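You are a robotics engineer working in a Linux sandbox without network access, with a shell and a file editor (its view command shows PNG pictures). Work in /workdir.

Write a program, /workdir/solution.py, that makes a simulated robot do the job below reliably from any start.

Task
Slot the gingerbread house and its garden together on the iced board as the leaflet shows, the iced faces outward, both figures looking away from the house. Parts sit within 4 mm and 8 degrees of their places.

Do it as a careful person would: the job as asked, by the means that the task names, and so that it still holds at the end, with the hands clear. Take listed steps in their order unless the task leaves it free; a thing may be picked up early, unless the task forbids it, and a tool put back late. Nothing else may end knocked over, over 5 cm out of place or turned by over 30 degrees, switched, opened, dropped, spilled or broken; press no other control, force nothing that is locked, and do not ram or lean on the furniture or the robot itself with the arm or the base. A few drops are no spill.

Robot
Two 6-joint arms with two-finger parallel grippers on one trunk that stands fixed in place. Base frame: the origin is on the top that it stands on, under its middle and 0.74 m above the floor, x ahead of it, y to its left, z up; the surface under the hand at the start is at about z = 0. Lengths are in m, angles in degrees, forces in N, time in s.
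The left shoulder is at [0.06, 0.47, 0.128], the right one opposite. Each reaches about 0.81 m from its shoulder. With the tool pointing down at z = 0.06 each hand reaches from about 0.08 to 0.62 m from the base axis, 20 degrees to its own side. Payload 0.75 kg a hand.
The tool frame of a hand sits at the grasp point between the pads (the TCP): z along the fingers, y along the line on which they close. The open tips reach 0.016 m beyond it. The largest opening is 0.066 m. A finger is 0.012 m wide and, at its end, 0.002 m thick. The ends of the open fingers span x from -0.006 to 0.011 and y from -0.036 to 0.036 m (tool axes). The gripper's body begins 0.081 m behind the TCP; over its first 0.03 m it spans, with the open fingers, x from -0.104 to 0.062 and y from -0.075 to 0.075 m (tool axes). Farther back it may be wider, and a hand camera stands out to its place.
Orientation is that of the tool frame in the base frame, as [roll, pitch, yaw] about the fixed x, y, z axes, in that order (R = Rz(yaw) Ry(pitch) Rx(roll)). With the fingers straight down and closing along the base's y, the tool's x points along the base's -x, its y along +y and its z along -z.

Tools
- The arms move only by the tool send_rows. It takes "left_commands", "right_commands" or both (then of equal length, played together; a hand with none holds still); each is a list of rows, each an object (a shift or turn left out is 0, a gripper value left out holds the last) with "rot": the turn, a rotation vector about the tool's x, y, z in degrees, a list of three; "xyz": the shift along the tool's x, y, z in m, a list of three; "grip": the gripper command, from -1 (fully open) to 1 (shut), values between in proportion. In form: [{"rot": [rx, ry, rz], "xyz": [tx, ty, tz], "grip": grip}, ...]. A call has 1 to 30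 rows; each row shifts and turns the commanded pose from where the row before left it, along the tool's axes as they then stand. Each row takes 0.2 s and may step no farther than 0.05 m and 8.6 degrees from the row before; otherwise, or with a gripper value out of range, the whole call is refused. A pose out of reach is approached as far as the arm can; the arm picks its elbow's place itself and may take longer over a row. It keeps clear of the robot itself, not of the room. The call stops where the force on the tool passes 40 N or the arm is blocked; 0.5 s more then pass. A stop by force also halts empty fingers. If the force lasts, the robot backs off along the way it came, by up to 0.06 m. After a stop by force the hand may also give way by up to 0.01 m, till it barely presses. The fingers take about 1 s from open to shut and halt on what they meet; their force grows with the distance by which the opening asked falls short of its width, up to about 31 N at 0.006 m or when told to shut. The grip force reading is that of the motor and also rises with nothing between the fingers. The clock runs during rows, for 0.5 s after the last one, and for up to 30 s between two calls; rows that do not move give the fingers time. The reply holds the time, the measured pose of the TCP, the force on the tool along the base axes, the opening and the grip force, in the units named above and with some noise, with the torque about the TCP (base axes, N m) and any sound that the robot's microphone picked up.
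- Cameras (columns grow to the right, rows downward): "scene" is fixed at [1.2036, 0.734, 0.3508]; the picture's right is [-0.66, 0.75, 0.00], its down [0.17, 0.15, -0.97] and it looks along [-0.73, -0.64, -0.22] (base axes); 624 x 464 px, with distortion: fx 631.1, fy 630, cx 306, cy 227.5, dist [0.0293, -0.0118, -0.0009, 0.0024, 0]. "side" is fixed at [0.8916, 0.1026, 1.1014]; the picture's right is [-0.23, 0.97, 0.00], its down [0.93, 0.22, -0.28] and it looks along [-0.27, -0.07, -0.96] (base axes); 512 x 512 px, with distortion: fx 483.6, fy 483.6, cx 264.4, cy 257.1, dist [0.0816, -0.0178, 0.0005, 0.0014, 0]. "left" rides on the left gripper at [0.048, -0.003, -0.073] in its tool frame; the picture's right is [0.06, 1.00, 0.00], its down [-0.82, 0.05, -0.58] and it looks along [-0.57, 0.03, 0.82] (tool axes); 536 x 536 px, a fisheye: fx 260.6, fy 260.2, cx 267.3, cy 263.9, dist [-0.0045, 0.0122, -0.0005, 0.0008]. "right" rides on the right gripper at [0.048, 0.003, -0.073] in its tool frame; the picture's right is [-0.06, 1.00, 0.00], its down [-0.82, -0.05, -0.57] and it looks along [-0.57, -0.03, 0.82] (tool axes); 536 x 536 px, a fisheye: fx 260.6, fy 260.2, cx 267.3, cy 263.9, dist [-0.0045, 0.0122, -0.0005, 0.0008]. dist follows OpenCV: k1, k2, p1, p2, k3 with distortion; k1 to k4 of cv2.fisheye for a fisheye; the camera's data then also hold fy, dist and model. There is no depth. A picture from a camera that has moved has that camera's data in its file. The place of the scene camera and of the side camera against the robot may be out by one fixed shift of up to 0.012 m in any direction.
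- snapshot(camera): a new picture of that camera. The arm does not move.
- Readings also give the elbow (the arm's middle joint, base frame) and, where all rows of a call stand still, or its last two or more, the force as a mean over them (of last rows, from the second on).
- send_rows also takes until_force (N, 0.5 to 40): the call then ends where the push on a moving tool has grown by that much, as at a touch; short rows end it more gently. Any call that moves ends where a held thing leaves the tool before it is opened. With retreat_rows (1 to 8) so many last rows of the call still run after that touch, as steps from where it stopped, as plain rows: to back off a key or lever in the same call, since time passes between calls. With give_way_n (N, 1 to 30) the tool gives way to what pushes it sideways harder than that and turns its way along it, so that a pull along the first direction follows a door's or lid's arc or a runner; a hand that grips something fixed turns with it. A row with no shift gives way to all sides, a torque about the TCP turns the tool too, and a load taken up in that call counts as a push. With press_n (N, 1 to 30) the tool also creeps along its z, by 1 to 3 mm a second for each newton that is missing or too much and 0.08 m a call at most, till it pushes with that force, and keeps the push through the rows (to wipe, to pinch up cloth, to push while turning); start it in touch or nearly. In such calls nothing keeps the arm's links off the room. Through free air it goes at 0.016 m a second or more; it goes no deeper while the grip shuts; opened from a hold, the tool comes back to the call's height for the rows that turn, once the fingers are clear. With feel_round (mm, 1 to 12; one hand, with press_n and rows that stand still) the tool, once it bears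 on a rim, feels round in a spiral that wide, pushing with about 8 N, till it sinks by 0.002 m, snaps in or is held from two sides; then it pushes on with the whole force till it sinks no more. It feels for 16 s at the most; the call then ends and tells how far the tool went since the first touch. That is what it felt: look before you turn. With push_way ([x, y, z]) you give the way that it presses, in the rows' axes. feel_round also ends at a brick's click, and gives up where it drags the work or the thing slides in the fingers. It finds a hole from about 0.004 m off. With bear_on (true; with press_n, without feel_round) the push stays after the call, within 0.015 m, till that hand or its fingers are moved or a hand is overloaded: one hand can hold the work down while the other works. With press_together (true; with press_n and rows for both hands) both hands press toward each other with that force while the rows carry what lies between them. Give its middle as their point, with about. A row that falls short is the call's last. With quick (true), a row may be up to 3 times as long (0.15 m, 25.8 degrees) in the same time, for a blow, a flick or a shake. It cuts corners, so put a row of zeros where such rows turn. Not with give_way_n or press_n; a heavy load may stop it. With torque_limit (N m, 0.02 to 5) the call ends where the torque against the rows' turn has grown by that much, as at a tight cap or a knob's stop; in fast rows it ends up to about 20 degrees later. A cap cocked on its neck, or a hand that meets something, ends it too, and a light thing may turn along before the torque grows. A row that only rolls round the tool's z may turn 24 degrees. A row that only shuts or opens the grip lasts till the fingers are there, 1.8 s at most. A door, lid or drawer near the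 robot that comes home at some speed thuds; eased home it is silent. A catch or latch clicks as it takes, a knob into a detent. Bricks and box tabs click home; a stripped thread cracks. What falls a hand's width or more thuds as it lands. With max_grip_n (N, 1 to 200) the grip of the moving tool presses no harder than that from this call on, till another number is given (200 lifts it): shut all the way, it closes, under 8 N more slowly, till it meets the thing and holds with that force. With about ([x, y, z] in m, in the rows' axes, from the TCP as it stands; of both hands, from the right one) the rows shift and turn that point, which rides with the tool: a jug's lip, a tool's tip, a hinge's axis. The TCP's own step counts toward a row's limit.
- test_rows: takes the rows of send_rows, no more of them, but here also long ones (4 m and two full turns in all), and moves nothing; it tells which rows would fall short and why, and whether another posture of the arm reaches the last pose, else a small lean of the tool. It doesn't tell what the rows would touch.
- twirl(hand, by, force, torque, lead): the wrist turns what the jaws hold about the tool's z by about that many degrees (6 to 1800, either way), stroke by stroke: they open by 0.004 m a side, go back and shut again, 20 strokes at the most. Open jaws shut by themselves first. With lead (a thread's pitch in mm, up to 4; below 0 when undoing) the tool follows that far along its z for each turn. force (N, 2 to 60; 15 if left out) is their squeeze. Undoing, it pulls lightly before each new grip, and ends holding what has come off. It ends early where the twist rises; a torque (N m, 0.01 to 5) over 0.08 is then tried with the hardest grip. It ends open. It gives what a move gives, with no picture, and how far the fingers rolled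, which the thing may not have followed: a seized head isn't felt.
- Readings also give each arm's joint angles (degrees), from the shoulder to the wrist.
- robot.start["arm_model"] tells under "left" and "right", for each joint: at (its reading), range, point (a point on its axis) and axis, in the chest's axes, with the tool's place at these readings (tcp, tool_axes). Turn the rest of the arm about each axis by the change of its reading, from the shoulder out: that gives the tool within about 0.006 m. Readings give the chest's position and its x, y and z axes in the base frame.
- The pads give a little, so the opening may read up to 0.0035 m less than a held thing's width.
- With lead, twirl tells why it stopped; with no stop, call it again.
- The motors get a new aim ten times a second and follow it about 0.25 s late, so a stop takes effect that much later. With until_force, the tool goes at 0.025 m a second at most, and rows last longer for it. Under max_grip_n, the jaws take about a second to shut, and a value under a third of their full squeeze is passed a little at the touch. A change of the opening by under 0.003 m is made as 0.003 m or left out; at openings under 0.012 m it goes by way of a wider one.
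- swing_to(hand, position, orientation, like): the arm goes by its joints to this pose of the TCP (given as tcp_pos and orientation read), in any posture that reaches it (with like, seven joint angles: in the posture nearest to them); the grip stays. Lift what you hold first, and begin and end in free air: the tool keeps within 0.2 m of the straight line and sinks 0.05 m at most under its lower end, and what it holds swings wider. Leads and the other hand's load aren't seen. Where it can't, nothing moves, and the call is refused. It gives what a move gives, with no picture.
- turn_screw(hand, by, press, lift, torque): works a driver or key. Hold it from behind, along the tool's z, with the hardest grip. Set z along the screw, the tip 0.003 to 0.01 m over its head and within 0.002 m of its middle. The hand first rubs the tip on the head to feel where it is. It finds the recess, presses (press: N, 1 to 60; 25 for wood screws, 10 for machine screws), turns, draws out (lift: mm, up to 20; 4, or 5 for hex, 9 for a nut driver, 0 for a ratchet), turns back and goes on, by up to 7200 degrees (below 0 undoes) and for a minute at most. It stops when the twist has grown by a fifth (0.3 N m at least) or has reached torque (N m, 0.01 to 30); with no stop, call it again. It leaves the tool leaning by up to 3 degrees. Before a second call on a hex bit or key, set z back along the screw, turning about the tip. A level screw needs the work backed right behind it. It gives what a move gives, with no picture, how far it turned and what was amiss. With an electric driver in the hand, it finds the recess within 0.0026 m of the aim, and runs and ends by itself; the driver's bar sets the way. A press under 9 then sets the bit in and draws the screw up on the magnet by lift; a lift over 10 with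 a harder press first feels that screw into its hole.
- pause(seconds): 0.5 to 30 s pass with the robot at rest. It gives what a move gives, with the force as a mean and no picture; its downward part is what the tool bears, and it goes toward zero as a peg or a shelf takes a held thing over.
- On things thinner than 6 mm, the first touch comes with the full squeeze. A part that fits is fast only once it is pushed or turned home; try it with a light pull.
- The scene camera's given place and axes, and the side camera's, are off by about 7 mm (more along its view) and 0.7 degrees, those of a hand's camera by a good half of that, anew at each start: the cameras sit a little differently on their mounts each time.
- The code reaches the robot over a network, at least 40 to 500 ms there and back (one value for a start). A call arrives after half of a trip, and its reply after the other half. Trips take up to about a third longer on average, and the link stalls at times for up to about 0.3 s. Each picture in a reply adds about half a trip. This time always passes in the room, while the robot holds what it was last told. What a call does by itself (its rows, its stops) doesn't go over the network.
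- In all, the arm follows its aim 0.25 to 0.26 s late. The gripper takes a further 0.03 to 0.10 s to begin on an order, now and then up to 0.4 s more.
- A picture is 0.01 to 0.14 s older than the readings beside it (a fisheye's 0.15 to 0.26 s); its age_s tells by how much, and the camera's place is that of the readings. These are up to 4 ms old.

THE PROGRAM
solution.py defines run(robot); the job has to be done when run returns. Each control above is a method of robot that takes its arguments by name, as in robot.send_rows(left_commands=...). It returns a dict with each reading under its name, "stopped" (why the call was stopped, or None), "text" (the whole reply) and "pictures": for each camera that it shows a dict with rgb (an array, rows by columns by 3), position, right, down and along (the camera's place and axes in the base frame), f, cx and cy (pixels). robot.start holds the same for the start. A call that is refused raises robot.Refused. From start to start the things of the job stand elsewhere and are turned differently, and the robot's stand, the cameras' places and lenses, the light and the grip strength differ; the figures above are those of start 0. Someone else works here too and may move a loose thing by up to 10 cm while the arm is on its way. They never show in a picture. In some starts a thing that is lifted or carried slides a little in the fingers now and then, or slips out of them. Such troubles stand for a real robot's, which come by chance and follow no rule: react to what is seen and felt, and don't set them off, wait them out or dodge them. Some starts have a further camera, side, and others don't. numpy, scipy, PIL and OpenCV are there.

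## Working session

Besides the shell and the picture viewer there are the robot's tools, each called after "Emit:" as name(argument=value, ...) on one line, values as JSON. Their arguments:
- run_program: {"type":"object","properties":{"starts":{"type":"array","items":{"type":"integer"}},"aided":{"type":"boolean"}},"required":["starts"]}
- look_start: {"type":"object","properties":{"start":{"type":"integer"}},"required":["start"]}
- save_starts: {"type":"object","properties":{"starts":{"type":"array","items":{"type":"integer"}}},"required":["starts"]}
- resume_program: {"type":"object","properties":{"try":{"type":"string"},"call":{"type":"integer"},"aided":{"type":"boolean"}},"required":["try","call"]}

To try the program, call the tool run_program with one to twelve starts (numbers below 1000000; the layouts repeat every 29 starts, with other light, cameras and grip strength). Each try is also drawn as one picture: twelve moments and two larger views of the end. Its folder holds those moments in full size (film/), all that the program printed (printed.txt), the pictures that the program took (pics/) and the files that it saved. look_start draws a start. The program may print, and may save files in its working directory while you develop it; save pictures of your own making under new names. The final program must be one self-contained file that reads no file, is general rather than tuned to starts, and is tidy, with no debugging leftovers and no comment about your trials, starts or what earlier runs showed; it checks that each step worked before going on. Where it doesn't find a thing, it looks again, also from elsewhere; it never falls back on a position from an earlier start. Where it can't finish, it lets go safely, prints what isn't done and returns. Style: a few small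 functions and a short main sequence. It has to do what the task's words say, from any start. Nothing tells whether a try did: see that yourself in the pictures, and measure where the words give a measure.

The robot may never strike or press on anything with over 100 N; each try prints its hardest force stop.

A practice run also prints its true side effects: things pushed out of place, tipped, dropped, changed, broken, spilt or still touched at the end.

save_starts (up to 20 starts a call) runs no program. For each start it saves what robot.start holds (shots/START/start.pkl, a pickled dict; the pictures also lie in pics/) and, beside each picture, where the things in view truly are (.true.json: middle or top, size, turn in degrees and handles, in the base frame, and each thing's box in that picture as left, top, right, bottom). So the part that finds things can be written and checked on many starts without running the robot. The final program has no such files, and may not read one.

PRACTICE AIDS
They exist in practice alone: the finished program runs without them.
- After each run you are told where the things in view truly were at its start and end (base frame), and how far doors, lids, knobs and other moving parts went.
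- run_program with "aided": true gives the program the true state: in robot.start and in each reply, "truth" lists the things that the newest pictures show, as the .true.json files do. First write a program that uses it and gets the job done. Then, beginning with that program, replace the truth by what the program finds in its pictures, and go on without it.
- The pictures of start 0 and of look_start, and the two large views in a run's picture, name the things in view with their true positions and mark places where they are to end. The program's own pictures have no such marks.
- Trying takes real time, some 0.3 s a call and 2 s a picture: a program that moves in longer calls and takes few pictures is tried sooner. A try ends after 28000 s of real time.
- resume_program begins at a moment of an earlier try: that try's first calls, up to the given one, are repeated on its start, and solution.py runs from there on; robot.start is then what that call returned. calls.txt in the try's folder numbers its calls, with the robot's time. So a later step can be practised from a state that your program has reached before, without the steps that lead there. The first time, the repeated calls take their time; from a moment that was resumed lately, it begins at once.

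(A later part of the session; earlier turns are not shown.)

```bash
cd /workdir && cat src/p1*.py src/p2*.py src/p3*.py
```

```text
"""Builds the gingerbread house and its garden on the iced board, in the leaflet's order.

The hand cameras match edge models of the kit to their pictures. One Kalman filter holds the pose of
every thing and the errors of both arms, so each picture also calibrates the arm that took it. Every
pick and every fit is planned free of collisions, felt home with a light touch and checked by eye.
"""
import functools

import cv2
import numpy as np
from scipy.spatial.distance import cdist
from scipy.spatial.transform import Rotation

MM, DEG = 1e-3, np.pi / 180
EX, EY, EZ = np.eye(3)
RNG = np.random.default_rng(0)


class Trouble(Exception):
    """A step did not work out; the caller looks again and retries."""


class Missing(Trouble):
    def __init__(self, thing):
        super().__init__(f"the {thing.kind} is not seen where it should be")
        self.thing = thing


# ---------------------------------------------------------------- poses

def unit(v):
    return v / (np.linalg.norm(v, axis=-1, keepdims=True) + 1e-12)


def shift(v):
    pose = np.eye(4)
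    pose[:3, 3] = v
    return pose


def turn(vector, about=(0, 0, 0)):
    pose = np.eye(4)
    pose[:3, :3] = cv2.Rodrigues(np.asarray(vector, float))[0]
    pose[:3, 3] = about - pose[:3, :3] @ about
    return pose


def at(x=0., y=0., z=0., yaw=0., pitch=0., roll=0.):
    """A pose from millimetres and degrees."""
    return shift(np.array([x, y, z]) * MM) @ turn(EZ * yaw * DEG) @ turn(EY * pitch * DEG) @ turn(EX * roll * DEG)


def aimed(origin, z, y):
    """The frame with this z axis whose y axis lies nearest to the given one."""
    pose, z = shift(origin), unit(z)
    y = unit(y - z * (y @ z))
    pose[:3, :3] = np.c_[np.cross(y, z), y, z]
    return pose


def inverse(pose):
    result = np.eye(4)
    result[:3, :3] = pose[:3, :3].T
    result[:3, 3] = -pose[:3, 3] @ pose[:3, :3]
    return result


def apply(pose, points):
    return points @ pose[:3, :3].T + pose[:3, 3]


def from_twist(twist):
    return shift(twist[:3]) @ turn(twist[3:])


def to_twist(pose):
    return np.r_[pose[:3, 3], Rotation.from_matrix(pose[:3, :3]).as_rotvec()]


def adjoint(pose):
    result = np.zeros((6, 6))
    result[:3, :3] = result[3:, 3:] = pose[:3, :3]
    result[:3, 3:] = np.cross(pose[:3, 3], pose[:3, :3].T).T
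    return result


def gap(a, b):
    """Distance and angle between two poses."""
    twist = to_twist(inverse(a) @ b)
    return np.linalg.norm(twist[:3]), np.linalg.norm(twist[3:])


def blend(a, b, share):
    return a @ from_twist(to_twist(inverse(a) @ b) * share)


def heading(pose):
    return np.arctan2(pose[1, 0], pose[0, 0])


def wrap(angle):
    return (angle + np.pi) % (2 * np.pi) - np.pi


def sigmas(x, y, z, rx, ry, rz):
    """Standard deviations of a pose from millimetres and degrees."""
    return np.array([x * MM, y * MM, z * MM, rx * DEG, ry * DEG, rz * DEG])


# ---------------------------------------------------------------- kinematics

UPPER_ARM, FOREARM, HAND = np.array([0.05955, 0, 0.3]), 0.3, 0.1998
JOINT_AXES = (2, 1, 1, 2, 1, 2)
LOW, HIGH = np.array([[-120, -70, 24, -130, 14, -165], [120, 67, 150, 130, 116, 165]]) * DEG


def chain(shoulder, q):
    """Tool poses, joint axes and points on these axes for joint angles of shape (..., 6)."""
    frame, axes, frames = np.eye(3), [], []
    for joint, axis in enumerate(JOINT_AXES):
        i, j = (axis + 1) % 3, (axis + 2) % 3
        step = np.zeros(q.shape[:-1] + (3, 3))
        step[..., axis, axis] = 1
        step[..., i, i] = step[..., j, j] = np.cos(q[..., joint])
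        step[..., j, i] = np.sin(q[..., joint])
        step[..., i, j] = -step[..., j, i]
        frame = frame @ step
        frames.append(frame)
        axes.append(frame[..., axis])
    elbow = shoulder + frames[1] @ UPPER_ARM
    wrist = elbow + FOREARM * frames[2][..., 2]
    tool = np.zeros(q.shape[:-1] + (4, 4))
    tool[..., :3, :3], tool[..., :3, 3], tool[..., 3, 3] = frame, wrist + HAND * frame[..., 2], 1
    base = shoulder + 0 * elbow
    return tool, np.stack(axes, -2), np.stack([base, base, elbow, wrist, wrist, wrist], -2)


def joint_angles(shoulder, tool):
    """Joint angles, elbow up and wrist bent down, for tool poses (..., 4, 4); NaN out of reach."""
    wrist = tool[..., :3, 3] - HAND * tool[..., :3, 2] - shoulder
    out, up = np.hypot(wrist[..., 0], wrist[..., 1]), wrist[..., 2]
    upper, crook = np.linalg.norm(UPPER_ARM), np.arctan2(UPPER_ARM[0], UPPER_ARM[2])
    cosine = (out ** 2 + up ** 2 - upper ** 2 - FOREARM ** 2) / (2 * upper * FOREARM)
    bend = np.where(np.abs(cosine) <= 1, np.arccos(np.clip(cosine, -1, 1)), np.nan)
    q = np.zeros(out.shape + (6,))
    q[..., 0] = np.arctan2(wrist[..., 1], wrist[..., 0])
    q[..., 1] = np.arctan2(out, up) - np.arctan2(FOREARM * np.sin(bend), upper + FOREARM * cosine) - crook
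    q[..., 2] = bend + crook
    rest = np.swapaxes(chain(shoulder, q)[0][..., :3, :3], -1, -2) @ tool[..., :3, :3]
    q[..., 3] = np.arctan2(rest[..., 1, 2], rest[..., 0, 2])
    q[..., 4] = np.arccos(np.clip(rest[..., 2, 2], -1, 1))
    q[..., 5] = np.arctan2(rest[..., 2, 1], -rest[..., 2, 0])
    return q


def within_limits(q):
    return ((q > LOW) & (q < HIGH)).all(-1)


def gravity_torques(tool, axes, points):
    """What the weight of the links puts on each joint, in N m."""
    masses = ((1.0, (points[1] + points[2]) / 2, 1), (0.9, (points[2] + points[3]) / 2, 2),
              (0.9, apply(tool, np.array([-0.02, 0, -0.1])), 5))
    return sum(9.81 * mass * np.sum(np.cross(EZ, centre - points) * axes, 1) * (np.arange(6) <= last)
               for mass, centre, last in masses)


def hand_spheres():
    """Rows of x, y, z and radius that fill the shut gripper, and the way each moves as it opens."""
    rows = []
    for depth in (1.3, 4, 7.5, 11.5, 16.5, 22.5, 30, 38, 47, 57, 68, 80):
        radius = min(1 + 0.24 * depth, 15.5)
        low, high = -2 - 0.384 * min(depth, 66) + radius, 8.5 + 0.33 * min(depth, 66) - radius
        for x in np.linspace(low, high, int(np.ceil((high - low) / (1.4 * radius))) + 1):
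            rows += [(x, side * radius, 16 - depth, radius, side) for side in (-1, 1)]
    rows += [(x, y, -91, 19, 0) for x in (-14, 18) for y in (-66, -40, -13, 13, 40, 66)]
    rows += [(54, 0, -86, 17, 0), (-80, 0, -116, 35, 0), (-45, 0, -116, 35, 0)]
    rows += [(0, 0, z, 43, 0) for z in (-128, -165, -200)]
    rows = np.array(rows)
    return rows[:, :4] * MM, rows[:, 4]


HAND_SPHERES, JAW_SIDES = hand_spheres()
LINK_RADII = np.array([45, 45, 45, 45, 45, 48, 30, 27, 27, 32, 45, 45]) * MM


# ---------------------------------------------------------------- shapes (outlines in mm)

ANY, WOOD, BISCUIT, GREEN, CHOCOLATE, WHITE, SUGAR, RED, YELLOW, DARK = range(10)
FLAT, NOWHERE = at(roll=-90), at(z=-2000)


def box(x0, x1, z0, z1, corner=0.):
    if not corner:
        return np.array([(x0, z0), (x1, z0), (x1, z1), (x0, z1)], float)
    centres = box(x0 + corner, x1 - corner, z0 + corner, z1 - corner)
    return np.vstack([arc(x, z, corner, 180 + 90 * i, 270 + 90 * i, 4) for i, (x, z) in enumerate(centres)])


def arc(x, z, radius, start, end, count):
    angles = np.linspace(start, end, count) * DEG
    return np.c_[x + radius * np.cos(angles), z + radius * np.sin(angles)]


def disc(x, z, radius):
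    return arc(x, z, radius, 0, 337.5, 16)


def mirrored(*pieces):
    """A symmetric outline from its right half, given from the bottom up."""
    half = np.vstack(pieces)
    return np.vstack([half, half[half[:, 0] > 1e-6][::-1] * (-1, 1)])


def tab(half_width):
    return [(half_width - 1.5, -10), (half_width, -8.5), (half_width, 0)]


def dots(colour, radius, *places):
    return [(colour, disc(side * x, z, radius)) for x, z in places for side in ((1, -1) if x else (1,))]


class Slab:
    """Outlines in the x-z plane of a frame, thickened along its y; the -y face may carry patches of colour.

    The first outline runs anticlockwise and holes run clockwise.
    """

    def __init__(self, outlines, colour, thickness=6., patches=(), both=False, rim=None, frame=np.eye(4)):
        self.half, self.colour, self.both, self.frame = thickness * MM / 2, colour, both, frame
        self.rim = colour if rim is None else rim
        outlines = [ring * MM for ring in outlines]
        patches = [(shade, ring * MM) for shade, ring in patches]
        self.starts = np.vstack(outlines)
        self.sides = np.vstack([np.roll(ring, -1, 0) - ring for ring in outlines])
        low, high = self.starts.min(0), self.starts.max(0)
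        self.centre = np.insert((low + high) / 2, 1, 0)
        self.extent = np.insert((high - low) / 2, 1, self.half)
        self.size = (high - low).max()
        self.paint(outlines, patches, low - 12 * MM, high + 12 * MM)
        self.trace(outlines, patches)

    def paint(self, outlines, patches, low, high):
        """Rasters of the colour and of the signed distance from the outline."""
        self.low, self.high, self.cell = low, high, max(0.2 * MM, self.size / 700)
        self.colours = np.zeros(np.ceil((high - low) / self.cell).astype(int)[::-1] + 2, np.uint8)
        for shade, rings in [(self.colour, outlines)] + [(shade, [ring]) for shade, ring in patches]:
            cv2.fillPoly(self.colours, [np.int32((ring - low) / self.cell * 16) for ring in rings], shade, shift=4)
        inside = np.uint8(self.colours > 0)
        self.distances = self.cell * (cv2.distanceTransform(1 - inside, cv2.DIST_L2, 5)
                                      - cv2.distanceTransform(inside, cv2.DIST_L2, 5))

    def trace(self, outlines, patches):
        """Points on all edges, each with its tangent and the normals of the two faces that meet there."""
        spacing, rows = np.clip(self.size / 50, 1.2 * MM, 4 * MM), []
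        for ring, is_patch in [(ring, False) for ring in outlines] + [(ring, True) for _, ring in patches]:
            corners = np.insert(ring, 1, 0, 1)
            sides = np.roll(corners, -1, 0) - corners
            normals = np.cross(EY, unit(sides))
            lengths = np.linalg.norm(sides, axis=1)
            ends = np.cumsum(lengths)
            along = np.arange(spacing / 2, ends[-1], spacing)
            k = np.searchsorted(ends, along)
            points = corners[k] + sides[k] * (1 - (ends[k] - along) / lengths[k])[:, None]
            for face in (-EY,) if is_patch and not self.both else (-EY, EY):
                rows.append(np.stack([points + face * self.half, unit(sides[k]), face + 0 * points,
                                      normals[k] * (not is_patch)], 1))
            before = np.roll(normals, 1, 0)
            convex = (np.sum(before * unit(sides), 1) < -0.02) & (not is_patch)
            count = int(np.ceil(2 * self.half / spacing))
            for y in (np.arange(count) + 0.5) / count * 2 - 1:
                rows.append(np.stack([corners + EY * y * self.half, EY + 0 * corners, before, normals], 1)[convex])
        self.edges = np.vstack(rows)

    def lookup(self, raster, flat):
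        cells = ((np.clip(flat, self.low, self.high) - self.low) / self.cell + 0.5).astype(int)
        return raster[cells[..., 1], cells[..., 0]]

    def distance(self, points):
        """Signed distance of points in the slab's frame."""
        flat = points[..., ::2]
        across = np.maximum(self.lookup(self.distances, flat),
                            np.linalg.norm(np.maximum(np.abs(points - self.centre) - self.extent, 0)[..., ::2], axis=-1)
                            - np.all((flat > self.low) & (flat < self.high), -1))
        through = np.abs(points[..., 1]) - self.half
        return np.where((across > 0) & (through > 0), np.hypot(across, through), np.maximum(across, through))

    def hit(self, origin, rays):
        """Range and colour at which rays from one origin meet the slab; the range is infinite at a miss."""
        ranges, colours = np.full(len(rays), np.inf), np.zeros(len(rays), int)
        with np.errstate(divide="ignore", invalid="ignore"):
            walls = (self.centre + self.extent * np.array([-1.001, 1.001])[:, None, None] - origin) / rays
            enter, leave = np.maximum(walls.min(0).max(1), 0), walls.max(0).min(1)
            k = np.flatnonzero(enter < leave)
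            colour = self.lookup(self.colours, (origin + rays[k] * enter[k, None])[:, ::2])
            on_face = (colour > 0) & (walls.min(0).argmax(1)[k] == 1)
            ranges[k[on_face]] = enter[k[on_face]]
            colours[k[on_face]] = colour[on_face] if self.both or origin[1] < 0 else self.colour
            k = k[~on_face]
            way, start = rays[k][:, None, ::2], self.starts - origin[::2]
            scale = way[..., 0] * self.sides[:, 1] - way[..., 1] * self.sides[:, 0]
            far = (start[:, 0] * self.sides[:, 1] - start[:, 1] * self.sides[:, 0]) / scale
            share = (start[:, 0] * way[..., 1] - start[:, 1] * way[..., 0]) / scale
            met = (share >= 0) & (share <= 1) & (far >= enter[k, None]) & (far <= leave[k, None])
        ranges[k], colours[k] = np.where(met, far, np.inf).min(1, initial=np.inf), self.rim
        return ranges, colours


def gable(doorway, patches):
    down, out = np.array([np.cos(PITCH * DEG), -np.sin(PITCH * DEG)]), np.array([np.sin(PITCH * DEG), np.cos(PITCH * DEG)])
    peg = [(0, APEX) + down * (ROOF_DROP + s) + out * h
           for s, h in ((10, 0), (10, 9.5), (8.5, 11), (-8.5, 11), (-10, 9.5), (-10, 0))]
    notch = [(36.7, 0), (38.2, 1.5), (38.2, 29), (45.8, 29), (45.8, 1.5), (47.3, 0), (56, 0), (56, 52)]
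    return [Slab([mirrored(*doorway, notch, peg, [(0, APEX)])], BISCUIT, patches=patches + dots(YELLOW, 6, (0, 69)))]


PITCH, APEX, ROOF_DROP = 40, 99, 43
BOUGHS = [(26, 0), (26, 3), (12.5, 22), (20.3, 22), (20.3, 23.5), (10.4, 41.3), (15, 41.3)]
BOARD_SLOTS = [(42, 30, 6.8, 41), (0, -12, 17, 6.8), (108, 60, 25, 6.8), (36, -62, 17, 6.8), (95, -90, 31, 6.8)]
SHAPES = {
    "board": [Slab([box(-140, 140, -110, 110, 12)], WHITE, 18, rim=ANY, frame=at(z=-9) @ FLAT, patches=[
        (DARK, box(side * x - a / 2, side * x + a / 2, y - b / 2, y + b / 2))
        for x, y, a, b in BOARD_SLOTS for side in ((1, -1) if x else (1,))] + dots(DARK, 2.3, (108, -25)))],
    "rack": [Slab([box(-110, 110, -140, 140, 10)], WOOD, 20, frame=at(z=-10) @ FLAT)],
    "leaflet": [Slab([box(-215, 215, 0, 303)], WHITE, 3, rim=ANY, frame=at(roll=-30) @ at(y=1.5))],
    "wall": [Slab([mirrored(tab(20), [(56, 0), (56, 56), (47.3, 56), (45.8, 54.5), (45.8, 28), (38.2, 28),
                                      (38.2, 54.5), (36.7, 56)])], BISCUIT, patches=dots(RED, 3, (8, 8), (24, 8)))],
    "door": [Slab([mirrored(tab(8), [(12, 0)], arc(0, 28, 12, 0, 90, 5))], CHOCOLATE)],
    "door gable": gable([arc(0, 28, 13.5, 90, 0, 5), [(13.5, 0)]], dots(GREEN, 3, (27.5, 20), (27.5, 33.5), (27.5, 47))),
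    "window gable": gable([], []),
    "roof": [Slab([box(-62, 62, -42, 42), box(37.5, 46.5, -11.5, 11.5)[::-1], box(-46.5, -37.5, -11.5, 11.5)[::-1]],
                  BISCUIT, patches=dots(YELLOW, 4.3, (55, 0)) + dots(RED, 4, (18, 11), (18, -11))
                  + dots(GREEN, 4, (0, 11), (0, -11)))],
    "chimney": [Slab([mirrored([(0, 10), (12.5, 0), (15, 0), (15, 30)])], BISCUIT, 23), Slab([box(-16, 16, 30, 33)], SUGAR, 26)],
    "lower tree": [Slab([mirrored(tab(12), BOUGHS, [(9.7, 54), (5.2, 54), (3.7, 52.5), (3.7, 26)])], GREEN)],
    "upper tree": [Slab([mirrored([(3.7, 27), (3.7, 1.5), (5.2, 0)], BOUGHS, [(0, 78)])], GREEN)],
    "lollipop": [Slab([disc(0, 0, 10)], RED, 0.2, both=True), Slab([box(-2, 2, -50, -9)], SUGAR, 0.2, both=True)],
    "snowman": [Slab([mirrored(tab(8), [(13, 0), (13, 2), (10.5, 2.3)], arc(0, 13, 15, -30, 60, 4),
                               arc(0, 35, 10, -54, 90, 5))], SUGAR, patches=dots(RED, 2, (0, 34)))],
    "man": [Slab([mirrored(tab(8), [(11.5, 0), (7, 17.6), (7, 25)], arc(13.5, 29.5, 4.5, -90, 90, 5), [(4, 35)],
                           arc(0, 42.5, 8.5, -45, 90, 5))], BISCUIT)],
    "fence": [Slab([mirrored(tab(15), [(32, 0), (32, 24), (24, 32), (16, 24), (8, 32), (0, 24)])], BISCUIT)],
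}

# Where the parts stand in each rack, whose frame lies at the middle of its top.
RACKS = {
    "right": [("wall", at(-40, -55)), ("wall", at(-40, 0)), ("door", at(70, -110)),
              ("door gable", at(-40, 55, -12)), ("window gable", at(-40, 110, -12)),
              ("lower tree", at(75, -55)), ("lower tree", at(75, 0)),
              ("upper tree", at(75, 55, -12)), ("upper tree", at(75, 110, -12))],
    "left": [("roof", at(-35, 35, 30)), ("roof", at(-35, 100, 30)), ("chimney", at(70, -106)),
             ("snowman", at(0, -110)), ("man", at(-70, -110)), ("fence", at(-50, -40)), ("fence", at(50, -40))],
}

# Slots in which a part can wait: those of its kind and, for small parts, the long ones.
RACK_SLOTS = {side: {kind: [local for other, local in parts if other == kind] for kind, _ in parts} for side, parts in RACKS.items()}
for small in ("door", "lower tree", "snowman", "man", "fence"):
    RACK_SLOTS["left"][small] = [at(-35, 35), at(-35, 100)] + RACK_SLOTS["left"].get(small, [])
    RACK_SLOTS["right"][small] = [at(-40, -55), at(-40, 0)] + RACK_SLOTS["right"].get(small, [])


def roof_place(side):
    return at(0, 30, APEX, yaw=90 * side) @ at(roll=PITCH - 90) @ at(y=-3, z=-ROOF_DROP - 1)


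# The leaflet's steps: the kind of part and its pose on the board, whose candy path leads along -y.
STEPS = [("wall", at(42, 30, yaw=90)), ("wall", at(-42, 30, yaw=-90)), ("door", at(0, -12)),
         ("door gable", at(0, -12)), ("window gable", at(0, 72, yaw=180)),
         ("roof", roof_place(1)), ("roof", roof_place(-1)), ("chimney", at(0, 30, 96.8)),
         ("lower tree", at(108, 60)), ("lower tree", at(-108, 60)),
         ("upper tree", at(108, 60, yaw=90)), ("upper tree", at(-108, 60, yaw=90)),
         ("lollipop", at(108, -25, 38)), ("lollipop", at(-108, -25, 38)),
         ("snowman", at(36, -62)), ("man", at(-36, -62)), ("fence", at(95, -90)), ("fence", at(-95, -90))]


# ---------------------------------------------------------------- what is believed

class Belief:
    """The joint covariance of everything that is estimated; the means live in their owners."""

    def __init__(self):
        self.covariance, self.owners = np.zeros((0, 0)), []

    def add(self, owner, sigma):
        start = len(self.covariance)
        self.covariance = np.pad(self.covariance, (0, len(sigma)))
        owner.block = np.arange(start, start + len(sigma))
        self.owners.append(owner)
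        self.reset(owner.block, sigma)

    def reset(self, block, sigma):
        self.fade(block, sigma, 0)

    def fade(self, block, sigma, kept):
        self.covariance[block] *= kept
        self.covariance[:, block] *= kept
        self.loosen(block, sigma * np.sqrt(1 - kept ** 2))

    def loosen(self, block, sigma):
        self.covariance[block, block] += sigma ** 2

    def correct(self, linearise):
        """An iterated Kalman update; linearise gives a twist's Jacobian and its normal equations."""
        done = np.zeros(len(self.covariance))
        for _ in range(3):
            jacobian, hessian, gradient = linearise()
            spread = self.covariance @ jacobian.T
            gain = spread @ np.linalg.inv(np.eye(6) + hessian @ jacobian @ spread)
            step = gain @ (gradient + hessian @ jacobian @ done) - done
            for owner in self.owners:
                if step[owner.block].any():
                    owner.nudge(step[owner.block])
            done += step
        self.covariance -= gain @ hessian @ spread.T
        self.covariance = (self.covariance + self.covariance.T) / 2


class Thing:
    """A rigid thing, placed relative to a parent: another thing, an arm or, with None, the table."""

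    def __init__(self, belief, kind, parent, local, sigma):
        self.belief, self.kind, self.parent, self.local = belief, kind, parent, local
        self.shape, self.support, self.edges_seen = SHAPES[kind], 0., 0
        belief.add(self, sigma)

    def pose(self):
        return self.parent.pose() @ self.local if self.parent else self.local

    def put(self, parent, local, sigma):
        self.parent, self.local = parent, local
        self.belief.reset(self.block, sigma)

    def nudge(self, step):
        self.local = self.local @ from_twist(step)

    def jacobian(self):
        """How the thing's twist in the base frame depends on all estimated errors."""
        result = self.parent.jacobian() if self.parent else np.zeros((6, len(self.belief.covariance)))
        result[:, self.block] = adjoint(self.pose())
        return result

    def slabs(self, pose, eye):
        return [(slab, pose @ slab.frame) for slab in self.shape]

    def distance(self, pose, points):
        return np.min([slab.distance(apply(inverse(pose @ slab.frame), points)) for slab in self.shape], 0)

    def bounds(self):
        """Middle and radius of a ball around the thing, in its own frame."""
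        first = self.shape[0]
        return apply(first.frame, first.centre), np.linalg.norm(first.extent) + 6 * MM

    @functools.cache
    def spheres(self):
        """Rows of x, y, z and radius that stand for the thing while it is carried."""
        rows = []
        for slab in self.shape:
            grid = np.stack(np.meshgrid(*[np.linspace(c - e + 2 * MM, c + e - 2 * MM, int(e / (4.5 * MM)) + 1 + (e > 4 * MM))
                                          if e > 4 * MM else [c] for c, e in zip(slab.centre, slab.extent)]), -1).reshape(-1, 3)
            grid = grid[slab.distance(grid) < 1 * MM]
            rows.append(np.c_[apply(slab.frame, grid), np.full(len(grid), 3 * MM)])
        return np.vstack(rows)


class Lollipop(Thing):
    """A ball at the origin and a stick along -z; their outlines turn toward the eye."""

    def slabs(self, pose, eye):
        centre, axis, view = pose[:3, 3], pose[:3, 2], pose[:3, 3] - eye
        return [(self.shape[0], aimed(centre, np.cross(view, axis + 1e-6), view)), (self.shape[1], aimed(centre, axis, view))]

    def distance(self, pose, points):
        local = apply(inverse(pose), points)
        stick = np.linalg.norm(local - np.clip(local[..., 2:], -50 * MM, 0) * EZ, axis=-1) - 2 * MM
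        return np.minimum(stick, np.linalg.norm(local, axis=-1) - 10 * MM)

    def bounds(self):
        return -20 * MM * EZ, 33 * MM

    def spheres(self):
        return np.array([(0, 0, 0, 10)] + [(0, 0, -z, 2) for z in range(13, 50, 5)]) * MM


class ArmModel:
    """Where a hand and its camera truly are, given what the motors read."""

    SLACK = sigmas(0.5, 0.5, 0.5, 0.1, 0.1, 0.1)
    PRIOR = np.r_[np.array([1.5, 1.5, 2, 2.5, 2.5, 2.5, 0.01, 0.12, 0.15, 0.2, 0.2, 0.01]) * DEG,
                  sigmas(2.5, 2.5, 3, 0.35, 0.35, 0.35), SLACK]

    def __init__(self, belief, name):
        self.belief, self.name, self.side = belief, name, 1 if name == "left" else -1
        self.shoulder = np.array([0.06, 0.47 * self.side, 0.128])
        self.mount = aimed(np.array([0.0475, -0.003 * self.side, -0.0726]), np.array([-0.5745, 0.0344 * self.side, 0.8178]),
                           np.array([-0.8163, 0.049 * self.side, -0.5755]))
        self.errors = np.r_[np.zeros(6), np.array([0, 0.05, 0.25, 0.15, 0.15, 0]) * DEG, np.zeros(12)]
        self.offsets, self.give, self.mount_error, self.slack = self.errors.reshape(4, 6)
        self.q, self.opening, self.white_balance, self.cached, self.partner = np.zeros(6), 0.066, None, None, None
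        self.rest = joint_angles(self.shoulder, at(380, 370 * self.side, 260, yaw=180, roll=180))
        belief.add(self, self.PRIOR)

    def read(self, q, opening):
        """Takes new readings; what was known of the slack fades as the arm moves on."""
        kept = np.exp(-np.abs(q - self.q).max() / (25 * DEG))
        self.belief.fade(self.block[18:], self.SLACK, kept)
        self.slack *= kept
        self.q, self.opening, self.cached = q, opening, None

    def nudge(self, step):
        self.errors += step
        self.cached = None

    def bend(self, q):
        """How far the true joint angles lie from the readings q."""
        return self.offsets + self.give * gravity_torques(*chain(self.shoulder, q))

    def state(self):
        if self.cached is None:
            true = self.q + self.bend(self.q)
            self.cached = (true, *chain(self.shoulder, true))
        return self.cached

    def pose(self):
        return self.state()[1] @ from_twist(self.slack)

    def camera(self):
        return self.pose() @ self.mount @ from_twist(self.mount_error)

    def jacobian(self, of_camera=False):
        _, tool, axes, points = self.state()
        joints = np.vstack([np.cross(points, axes).T, axes.T])
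        result = np.zeros((6, len(self.belief.covariance)))
        result[:, self.block] = np.hstack([joints, joints * gravity_torques(tool, axes, points),
                                           adjoint(self.camera()) * of_camera, adjoint(tool)])
        return result

    def spheres(self, q, opening):
        """Centres and radii of balls that fill hand and arm at true joint angles of shape (..., 6)."""
        tool, _, points = chain(self.shoulder, q)
        hand = HAND_SPHERES[:, :3] + np.outer(JAW_SIDES * opening / 2, EY)
        hand = hand @ np.swapaxes(tool[..., :3, :3], -1, -2) + tool[..., None, :3, 3]
        shares = np.linspace(0, 1, 7)[1:, None]
        links = [points[..., None, a, :] + shares * (points[..., None, b, :] - points[..., None, a, :])
                 for a, b in ((3, 2), (2, 1))]
        return np.concatenate([hand] + links, -2), np.r_[HAND_SPHERES[:, 3], LINK_RADII]
```

```bash
cd /workdir && cat src/p4*.py
```

```text
# ---------------------------------------------------------------- seeing

# Log red over green, log green over blue and log brightness of each colour, and how far they vary.
SHADES = np.array([(0, 0, 0), (0.21, 0.48, -0.6), (0.54, 0.66, -1.35), (-0.32, 0.63, -1.45), (0.33, 0.53, -1.7),
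                   (0, 0.14, -0.12), (0.07, 0.22, -0.65), (1.15, 0.35, -1.3), (0.28, 1.5, -0.95), (0.03, 0.22, -1.3)])
SPREADS = np.array([(9, 9, 9), (0.05, 0.08, 0.42), (0.1, 0.18, 0.45), (0.14, 0.14, 0.42), (0.1, 0.15, 0.38),
                    (0.05, 0.08, 0.2), (0.07, 0.13, 0.6), (0.25, 0.2, 0.45), (0.1, 0.35, 0.4), (0.08, 0.12, 0.45)])


def shades(rgb):
    logs = np.log(np.maximum(rgb, 0) + 0.03)
    return np.stack([logs[..., 0] - logs[..., 1], logs[..., 1] - logs[..., 2], logs.mean(-1)], -1)


def unlikeness(shade, colour, shadow=0.):
    """How far shades lie from a colour, whose brightness may vary more on the dark side where shadows fall."""
    excess = shade - SHADES[colour]
    return np.linalg.norm(excess / np.maximum(SPREADS[colour], (excess < 0) * (0, 0, shadow)), axis=-1)


class Picture:
    """A picture of a fisheye hand camera, scaled so that the table's wood has its usual colour."""

    def __init__(self, arm, data):
        self.arm, self.q, self.opening, self.bends = arm, arm.q, arm.opening, np.asarray(data["dist"])
        self.focal, self.centre = np.array([data["f"], data["fy"]]), np.array([data["cx"], data["cy"]])
        self.rgb = np.float32(data["rgb"]) / 255
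        self.lit = cv2.erode(np.uint8(cv2.blur(self.rgb.max(2), (5, 5)) > 0.02), np.ones((5, 5)), borderValue=0)
        if arm.white_balance is None:
            arm.white_balance = self.balance()
        self.rgb *= np.float32(arm.white_balance)

    def balance(self):
        x, y = np.meshgrid(np.arange(0.3, 0.62, 0.005), np.arange(0.2, 0.65, 0.005) * self.arm.side)
        rgb = self.sample(self.project(apply(inverse(self.arm.camera()), np.stack([x, y, 0 * x], -1))))
        wood = rgb[np.linalg.norm((shades(rgb) - SHADES[WOOD]) / (0.15, 0.25, 0.5), axis=-1) < 1.5]
        return np.array([0.74, 0.585, 0.335]) / np.median(wood, 0) if len(wood) > 50 else np.ones(3)

    def stretch(self, angle):
        return 1 + np.polyval(np.r_[self.bends[::-1], 0], angle ** 2)

    def project(self, points):
        radius = np.hypot(points[..., 0], points[..., 1]) + 1e-12
        angle = np.minimum(np.arctan2(radius, points[..., 2]), 1.6)
        return points[..., :2] * (angle * self.stretch(angle) / radius)[..., None] * self.focal + self.centre

    def rays(self, pixels):
        flat = (pixels - self.centre) / self.focal
        angle = radius = np.linalg.norm(flat, axis=-1) + 1e-12
        for _ in range(4):
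            angle = radius / self.stretch(angle)
        return np.concatenate([flat * (np.sin(angle) / radius)[..., None], np.cos(angle)[..., None]], -1)

    def sample(self, pixels, image=None):
        pixels = np.float32(pixels)
        return cv2.remap(self.rgb if image is None else image, pixels[..., 0], pixels[..., 1], cv2.INTER_LINEAR)

    def shows(self, pixels):
        return self.sample(pixels[None], self.lit)[0] > 0 if len(pixels) else np.zeros(0, bool)

    def slopes(self, points, normals):
        """How far edge points move along their normals in the picture for a twist in the camera's frame."""
        pixels = self.project(points)
        along = np.stack([np.sum((self.project(points + 1e-6 * axis) - pixels) * normals, 1) for axis in np.eye(3)], 1) / 1e-6
        return np.c_[along, np.cross(points, along)]

    def find_edges(self, pixels, normals, inner, outer, reach):
        """Offsets and scores of the three likeliest steps from the inner to the outer colour along each normal."""
        offsets = np.arange(-np.ceil(reach) - 2, np.ceil(reach) + 2.1, 0.5)
        line = pixels[:, None] + offsets[:, None] * normals[:, None]
        aside = 0.7 * normals[:, None, ::-1] * (1, -1)
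        profile = (self.sample(line + aside) + self.sample(line - aside)) / 2
        strength = np.linalg.norm(profile[:, 5:-1] + profile[:, 4:-2] - profile[:, 2:-4] - profile[:, 1:-5], axis=-1)
        before, peak, after = strength[:, :-2], strength[:, 1:-1], strength[:, 2:]
        found = offsets[4:-4] + 0.25 * (before - after) / np.minimum(before - 2 * peak + after, -1e-9)
        shade = shades(profile)
        inside, outside = unlikeness(shade, inner[:, None], 0.6), unlikeness(shade, outer[:, None], 0.6)
        contrast = inside[:, 8:] - inside[:, :-8] + np.clip(outside[:, :-8] - outside[:, 8:], -1.5, 1.5)
        score = (np.clip(contrast / 3, 0, 1) * np.exp(-(inside[:, :-8] / 4.5) ** 2) * np.clip(peak / 0.12, 0, 1)
                 * (0.4 + 0.6 * np.exp(-(outside[:, 8:] / 4.5) ** 2)) * ((peak >= before) & (peak > after)))
        best = np.argsort(-score, 1)[:, :3]
        return np.clip(np.take_along_axis(found, best, 1), -99, 99), np.take_along_axis(score, best, 1)


class Sight:
    """Matches things to pictures and feeds what is seen to the belief."""

    def __init__(self, belief, arms, things):
        self.belief, self.arms, self.things = belief, arms, things

    def family(self, head):
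        return [head] + [thing for thing in self.things if thing.parent is head]

    def cast(self, eye, rays, poses, balls):
        """Range, colour and thing that each ray meets first; the balls of the robot count as no thing."""
        with np.errstate(divide="ignore", invalid="ignore"):
            ranges = np.where(rays[:, 2] < 0, -eye[2] / rays[:, 2], 9.)
        spots = eye + rays * ranges[:, None]
        colours = np.where((rays[:, 2] < 0) & (spots[:, 0] < 0.68) & (np.abs(spots[:, 1]) < 0.75), WOOD, ANY)
        owners = np.full(len(rays), None)
        for thing, pose in poses.items():
            middle, radius = thing.bounds()
            toward = apply(pose, middle) - eye
            k = np.flatnonzero(toward @ toward - np.maximum(rays @ toward, 0) ** 2 < radius ** 2)
            for slab, frame in thing.slabs(pose, eye) if len(k) else ():
                far, colour = slab.hit(apply(inverse(frame), eye), rays[k] @ frame[:3, :3])
                nearer = far < ranges[k]
                ranges[k[nearer]], colours[k[nearer]], owners[k[nearer]] = far[nearer], colour[nearer], thing
        for centres, radii in balls:
            apart = np.linalg.norm(centres - eye, axis=1) > radii + 0.02
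            centres, radii = centres[apart] - eye, radii[apart] + 0.5 * MM
            along = rays @ centres.T
            far = np.where((np.sum(centres ** 2, 1) - along ** 2 < radii ** 2) & (along > 0), along - radii, np.inf).min(1)
            nearer = far < ranges
            ranges[nearer], colours[nearer], owners[nearer] = far[nearer], ANY, None
        return ranges, colours, owners

    def outline(self, picture, members, moved, limit):
        """Edge points of the members, moved in the camera's frame, that should show with a contrast.

        Gives their owners, places in the camera's frame, normals in the picture and inner and outer colours.
        """
        camera = picture.arm.camera()
        eye, displacement = camera[:3, 3], camera @ moved @ inverse(camera)
        poses = {thing: displacement @ thing.pose() if thing in members else thing.pose() for thing in self.things}
        owners, points, tangents = [], [], []
        for thing in members:
            for slab, frame in thing.slabs(poses[thing], eye):
                view = apply(inverse(frame), eye) - slab.edges[:, 0]
                first, second = (np.sum(view * slab.edges[:, k], 1) > 0 for k in (2, 3))
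                edges = slab.edges[((first != second) | first & (slab.rim != slab.colour)) & (slab.colour != WOOD)]
                points.append(apply(inverse(camera) @ frame, edges[:, 0]))
                tangents.append(edges[:, 1] @ (inverse(camera) @ frame)[:3, :3].T)
                owners += [thing] * len(edges)
        owners, points, tangents = np.array(owners), np.vstack(points), np.vstack(tangents)
        pixels = picture.project(points)
        along = picture.project(points + 1e-4 * tangents) - pixels
        density = np.linalg.norm(along, axis=1) * 1e4 * np.linalg.norm(points, axis=1) / picture.focal[0]
        k = np.flatnonzero(picture.shows(pixels) & ((np.arange(len(points)) * 0.618) % 1 < density))
        k = k[np.linspace(0, len(k) - 1, min(len(k), 2 * limit)).astype(int)]
        owners, points, pixels, normals = owners[k], points[k], pixels[k], unit(along[k, ::-1] * (1, -1))
        rays = picture.rays(np.vstack([pixels - 1.3 * normals, pixels + 1.3 * normals])) @ camera[:3, :3].T
        balls = [arm.spheres(arm.state()[0], arm.opening) for arm in self.arms]
        ranges, colours, hits = (result.reshape(2, -1) for result in self.cast(eye, rays, poses, balls))
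        beyond = ranges / np.linalg.norm(points, axis=1) - 1
        own = (hits == owners) & (np.abs(beyond) < 0.07)
        flip = ~own[0] | (colours[0] == ANY) | own[1] & (colours[1] != ANY) & (colours[1] < colours[0])
        inner, outer = np.where(flip, colours[::-1], colours)
        k = own.any(0) & (own | (beyond > -0.02)).all(0) & (inner != outer) & (inner != ANY) & np.where(flip, own[1], own[0])
        return owners[k], points[k], (normals * np.where(flip, -1, 1)[:, None])[k], inner[k], outer[k]

    def relative(self, picture, thing):
        """How the thing's twist in the camera's frame depends on all estimated errors."""
        return adjoint(inverse(picture.arm.camera())) @ (thing.jacobian() - picture.arm.jacobian(of_camera=True))

    def align(self, picture, members):
        """Finds the rigid move that lays the members' edges on the picture's, from many starts within the doubt.

        Gives the move, the matches, and for every edge point its owner and whether it was matched.
        """
        jacobian = self.relative(picture, members[0])
        doubt = jacobian @ self.belief.covariance @ jacobian.T + np.diag(sigmas(0.2, 0.2, 0.2, 0.02, 0.02, 0.02) ** 2)
        stiffness, moved, reach = np.linalg.inv(doubt), np.eye(4), np.inf
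        while True:
            owners, points, normals, inner, outer = self.outline(picture, members, moved, 100 + 50 * min(len(members), 5))
            if len(points) < 12:
                return moved, None, owners, np.zeros(len(points), bool)
            slopes, pixels = picture.slopes(points, normals), picture.project(points)
            first = reach == np.inf
            reach = np.clip(3 * np.sqrt(np.sum(slopes @ doubt * slopes, 1).mean()), 3, 45) if first else max(3, reach / 4)
            offsets, scores = picture.find_edges(pixels, normals, inner, outer, reach)
            so_far, twists = to_twist(moved), np.zeros((1, 6))
            if first and reach > 3:
                twists = np.vstack([twists, RNG.multivariate_normal(np.zeros(6), 1.5 * doubt, 10 + 2 * int(reach), method="eigh")])
            for width in np.geomspace(max(reach / 3.5, 1.5), max(reach / 20, 0.7), 8):
                misses = offsets - (twists @ slopes.T)[..., None]
                weights = scores * np.exp(-0.5 * (misses / width) ** 2)
                agreement = weights.max(-1)
                misses, weights = np.sum(weights * misses, -1) / (weights.sum(-1) + 1e-9), agreement / width ** 2
                hessians = np.swapaxes(weights[..., None] * slopes, 1, 2) @ slopes + stiffness
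                pulls = (weights * misses) @ slopes - (twists + so_far) @ stiffness
                twists = twists + np.linalg.solve(hessians, pulls[..., None])[..., 0]
            best = np.argmax(agreement.sum(1) - 0.5 * np.sum((twists + so_far) @ stiffness * (twists + so_far), 1))
            before, moved = moved, from_twist(twists[best]) @ moved
            if reach <= 3:
                break
        misses = np.abs(offsets - (slopes @ twists[best])[:, None])
        pick = np.argmax(scores * np.exp(-0.5 * (misses / 1.2) ** 2), 1)[:, None]
        offsets, scores, misses = (np.take_along_axis(values, pick, 1)[:, 0] for values in (offsets, scores, misses))
        matches = apply(inverse(before), points), pixels + offsets[:, None] * normals, normals, scores
        return moved, matches, owners, (scores > 0.15) & (misses < 1.1 + 0.4 * MM * picture.focal[0] / np.linalg.norm(points, axis=1))

    def absorb(self, picture, thing, local, seen, normals, scores, start):
        """Corrects the belief by one thing's matched edge points, given in its own frame."""
        def linearise():
            points = apply(inverse(picture.arm.camera()) @ thing.pose(), local)
            misses, slopes = np.sum((seen - picture.project(points)) * normals, 1), picture.slopes(points, normals)
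            return self.relative(picture, thing), slopes.T * weights @ slopes, slopes.T * weights @ misses

        points = apply(start, local)
        noise = np.hypot(0.35, 0.25 * MM * picture.focal[0] / np.linalg.norm(points, axis=1))
        misses = np.sum((seen - picture.project(points)) * normals, 1)
        weights = scores / (noise ** 2 + 2 * misses ** 2) * min(0.5, 40 / len(local))
        self.belief.correct(linearise)

    def match(self, picture, members, needed=0.5):
        """Matches things that move as one and, if enough of their edges are there, believes it."""
        moved, matches, owners, good = self.align(picture, members)
        accepted = good.sum() >= 15 and good.mean() >= needed
        seen_from = {thing: inverse(picture.arm.camera()) @ thing.pose() for thing in members}
        for thing in members:
            k = good & (owners == thing)
            thing.edges_seen = np.sum(owners == thing)
            thing.support = k.sum() / max(thing.edges_seen, 1)
            if accepted and k.sum() >= 5 and thing.support > 0.3:
                points, seen, normals, scores = (values[k] for values in matches)
                self.absorb(picture, thing, apply(inverse(seen_from[thing]), points), seen, normals, scores, moved @ seen_from[thing])
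        return accepted

    def probes(self, members, base):
        """Points on and around the members, with the colour that should (+1) or should not (-1) be there."""
        rows, share = [], int(np.clip(150 / len(members) / len(members[0].shape), 16, 60))
        for thing in members:
            pose = base @ inverse(members[0].pose()) @ thing.pose()
            for slab, frame in thing.slabs(pose, pose[:3, 3] + EZ + 0.3 * EX):
                flat = RNG.uniform(slab.low - 8 * MM, slab.high + 8 * MM, (4000, 2))
                distance = slab.distance(np.insert(flat, 1, 0, 1))
                points = apply(frame, np.insert(flat, 1, -slab.half, 1))
                shown = (points[:, 2] > (base[2, 3] if thing.parent is members[0] else 0)) & (slab.colour != WOOD)
                inside = (distance < 0) & (slab.lookup(slab.colours, flat) == slab.colour)
                outside = (distance > 4 * MM) & (distance < 0.2 * slab.size + 8 * MM)
                for chosen, sign in ((inside, 1), (outside, -1)):
                    rows += [(*point, slab.colour, sign) for point in points[chosen & shown][:share]]
        return np.array(rows)

    def unexplained(self, picture, members):
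        """For each colour of the members, how like it the pixels are that no other thing accounts for."""
        camera, (height, width) = picture.arm.camera(), picture.lit.shape
        pixels = np.stack(np.meshgrid(np.arange(1.5, width, 4), np.arange(1.5, height, 4)), -1)
        poses = {thing: thing.pose() for thing in self.things if thing not in members}
        known = self.cast(camera[:3, 3], picture.rays(pixels.reshape(-1, 2)) @ camera[:3, :3].T, poses, [])[1]
        shade, result = shades(picture.rgb), {}
        for colour in {slab.colour for thing in members for slab in thing.shape}:
            taken = np.isin(known, (WHITE, SUGAR) if colour in (WHITE, SUGAR) else colour).reshape(pixels.shape[:2])
            taken = cv2.resize(cv2.dilate(np.uint8(taken), np.ones((3, 3))), (width, height))
            result[colour] = np.float32(np.exp(-(unlikeness(shade, colour) / 3) ** 2) * (taken == 0))
        return result

    def sweep(self, views, probes, region, step, yaws):
        """Turns and shifts within the region that lay the probes on their colours, the likeliest first."""
        border = int(np.hypot(probes[:, 0], probes[:, 1]).max() / step) + 2
        xs, ys = (low + step * np.arange(-border, int((high - low) / step) + border + 1) for low, high in region)
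        keys, layers = [(round(z / (2 * step)), int(colour)) for _, _, z, colour, _ in probes], {}
        for level, colour in set(keys):
            grid = np.stack(np.meshgrid(xs, ys, [level * 2 * step], indexing="ij"), -1)[:, :, 0]
            layer = sum(picture.sample(picture.project(apply(inverse(camera), grid)), likeness[colour])
                        for picture, camera, likeness in views)
            layers[level, colour] = cv2.blur(layer, (2, 2), anchor=(0, 0))
        scores = np.zeros((len(yaws), len(xs) - 2 * border, len(ys) - 2 * border), np.float32)
        for score, yaw in zip(scores, yaws):
            cells = np.floor(apply(turn(EZ * yaw), probes[:, :3]) / step).astype(int) + border
            for (i, j, _), key, sign in zip(cells, keys, probes[:, 4]):
                score += np.float32(sign) * layers[key][i:i + score.shape[0], j:j + score.shape[1]]
        while True:
            k, i, j = np.unravel_index(scores.argmax(), scores.shape)
            yield shift((xs[i + border], ys[j + border], 0)) @ turn(EZ * yaws[k])
            near = int(0.02 / step)
            scores[np.abs(wrap(yaws - yaws[k])) < 25 * DEG, max(i - near, 0):i + near, max(j - near, 0):j + near] = -np.inf

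    def recall(self, pictures):
        """Goes through pictures, each with its arm as it stood then."""
        for picture in pictures:
            arm = picture.arm
            now = arm.q, arm.opening
            arm.read(picture.q, picture.opening)
            yield picture
            arm.read(*now)

    def locate(self, pictures, head, postures, region, yaws, sigma, step, count=3):
        """Searches a region for a thing, in any of its postures, and believes the best candidate if it is good."""
        members, ranked = self.family(head), []
        views = [(picture, picture.arm.camera(), self.unexplained(picture, members)) for picture in self.recall(pictures)]
        for posture in postures:
            for _, move in zip(range(count), self.sweep(views, self.probes(members, posture), region, step, yaws)):
                head.put(None, move @ posture, sigma)
                good = np.concatenate([self.align(picture, members)[3] for picture in self.recall(pictures)])
                ranked.append((good.sum() - 1.2 * np.sum(~good), move @ posture))
        score, pose = max(ranked, key=lambda entry: entry[0])
        head.put(None, pose if score > 25 else NOWHERE, sigma)
        return score > 25 and any([self.match(picture, members) for picture in self.recall(pictures)])
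```

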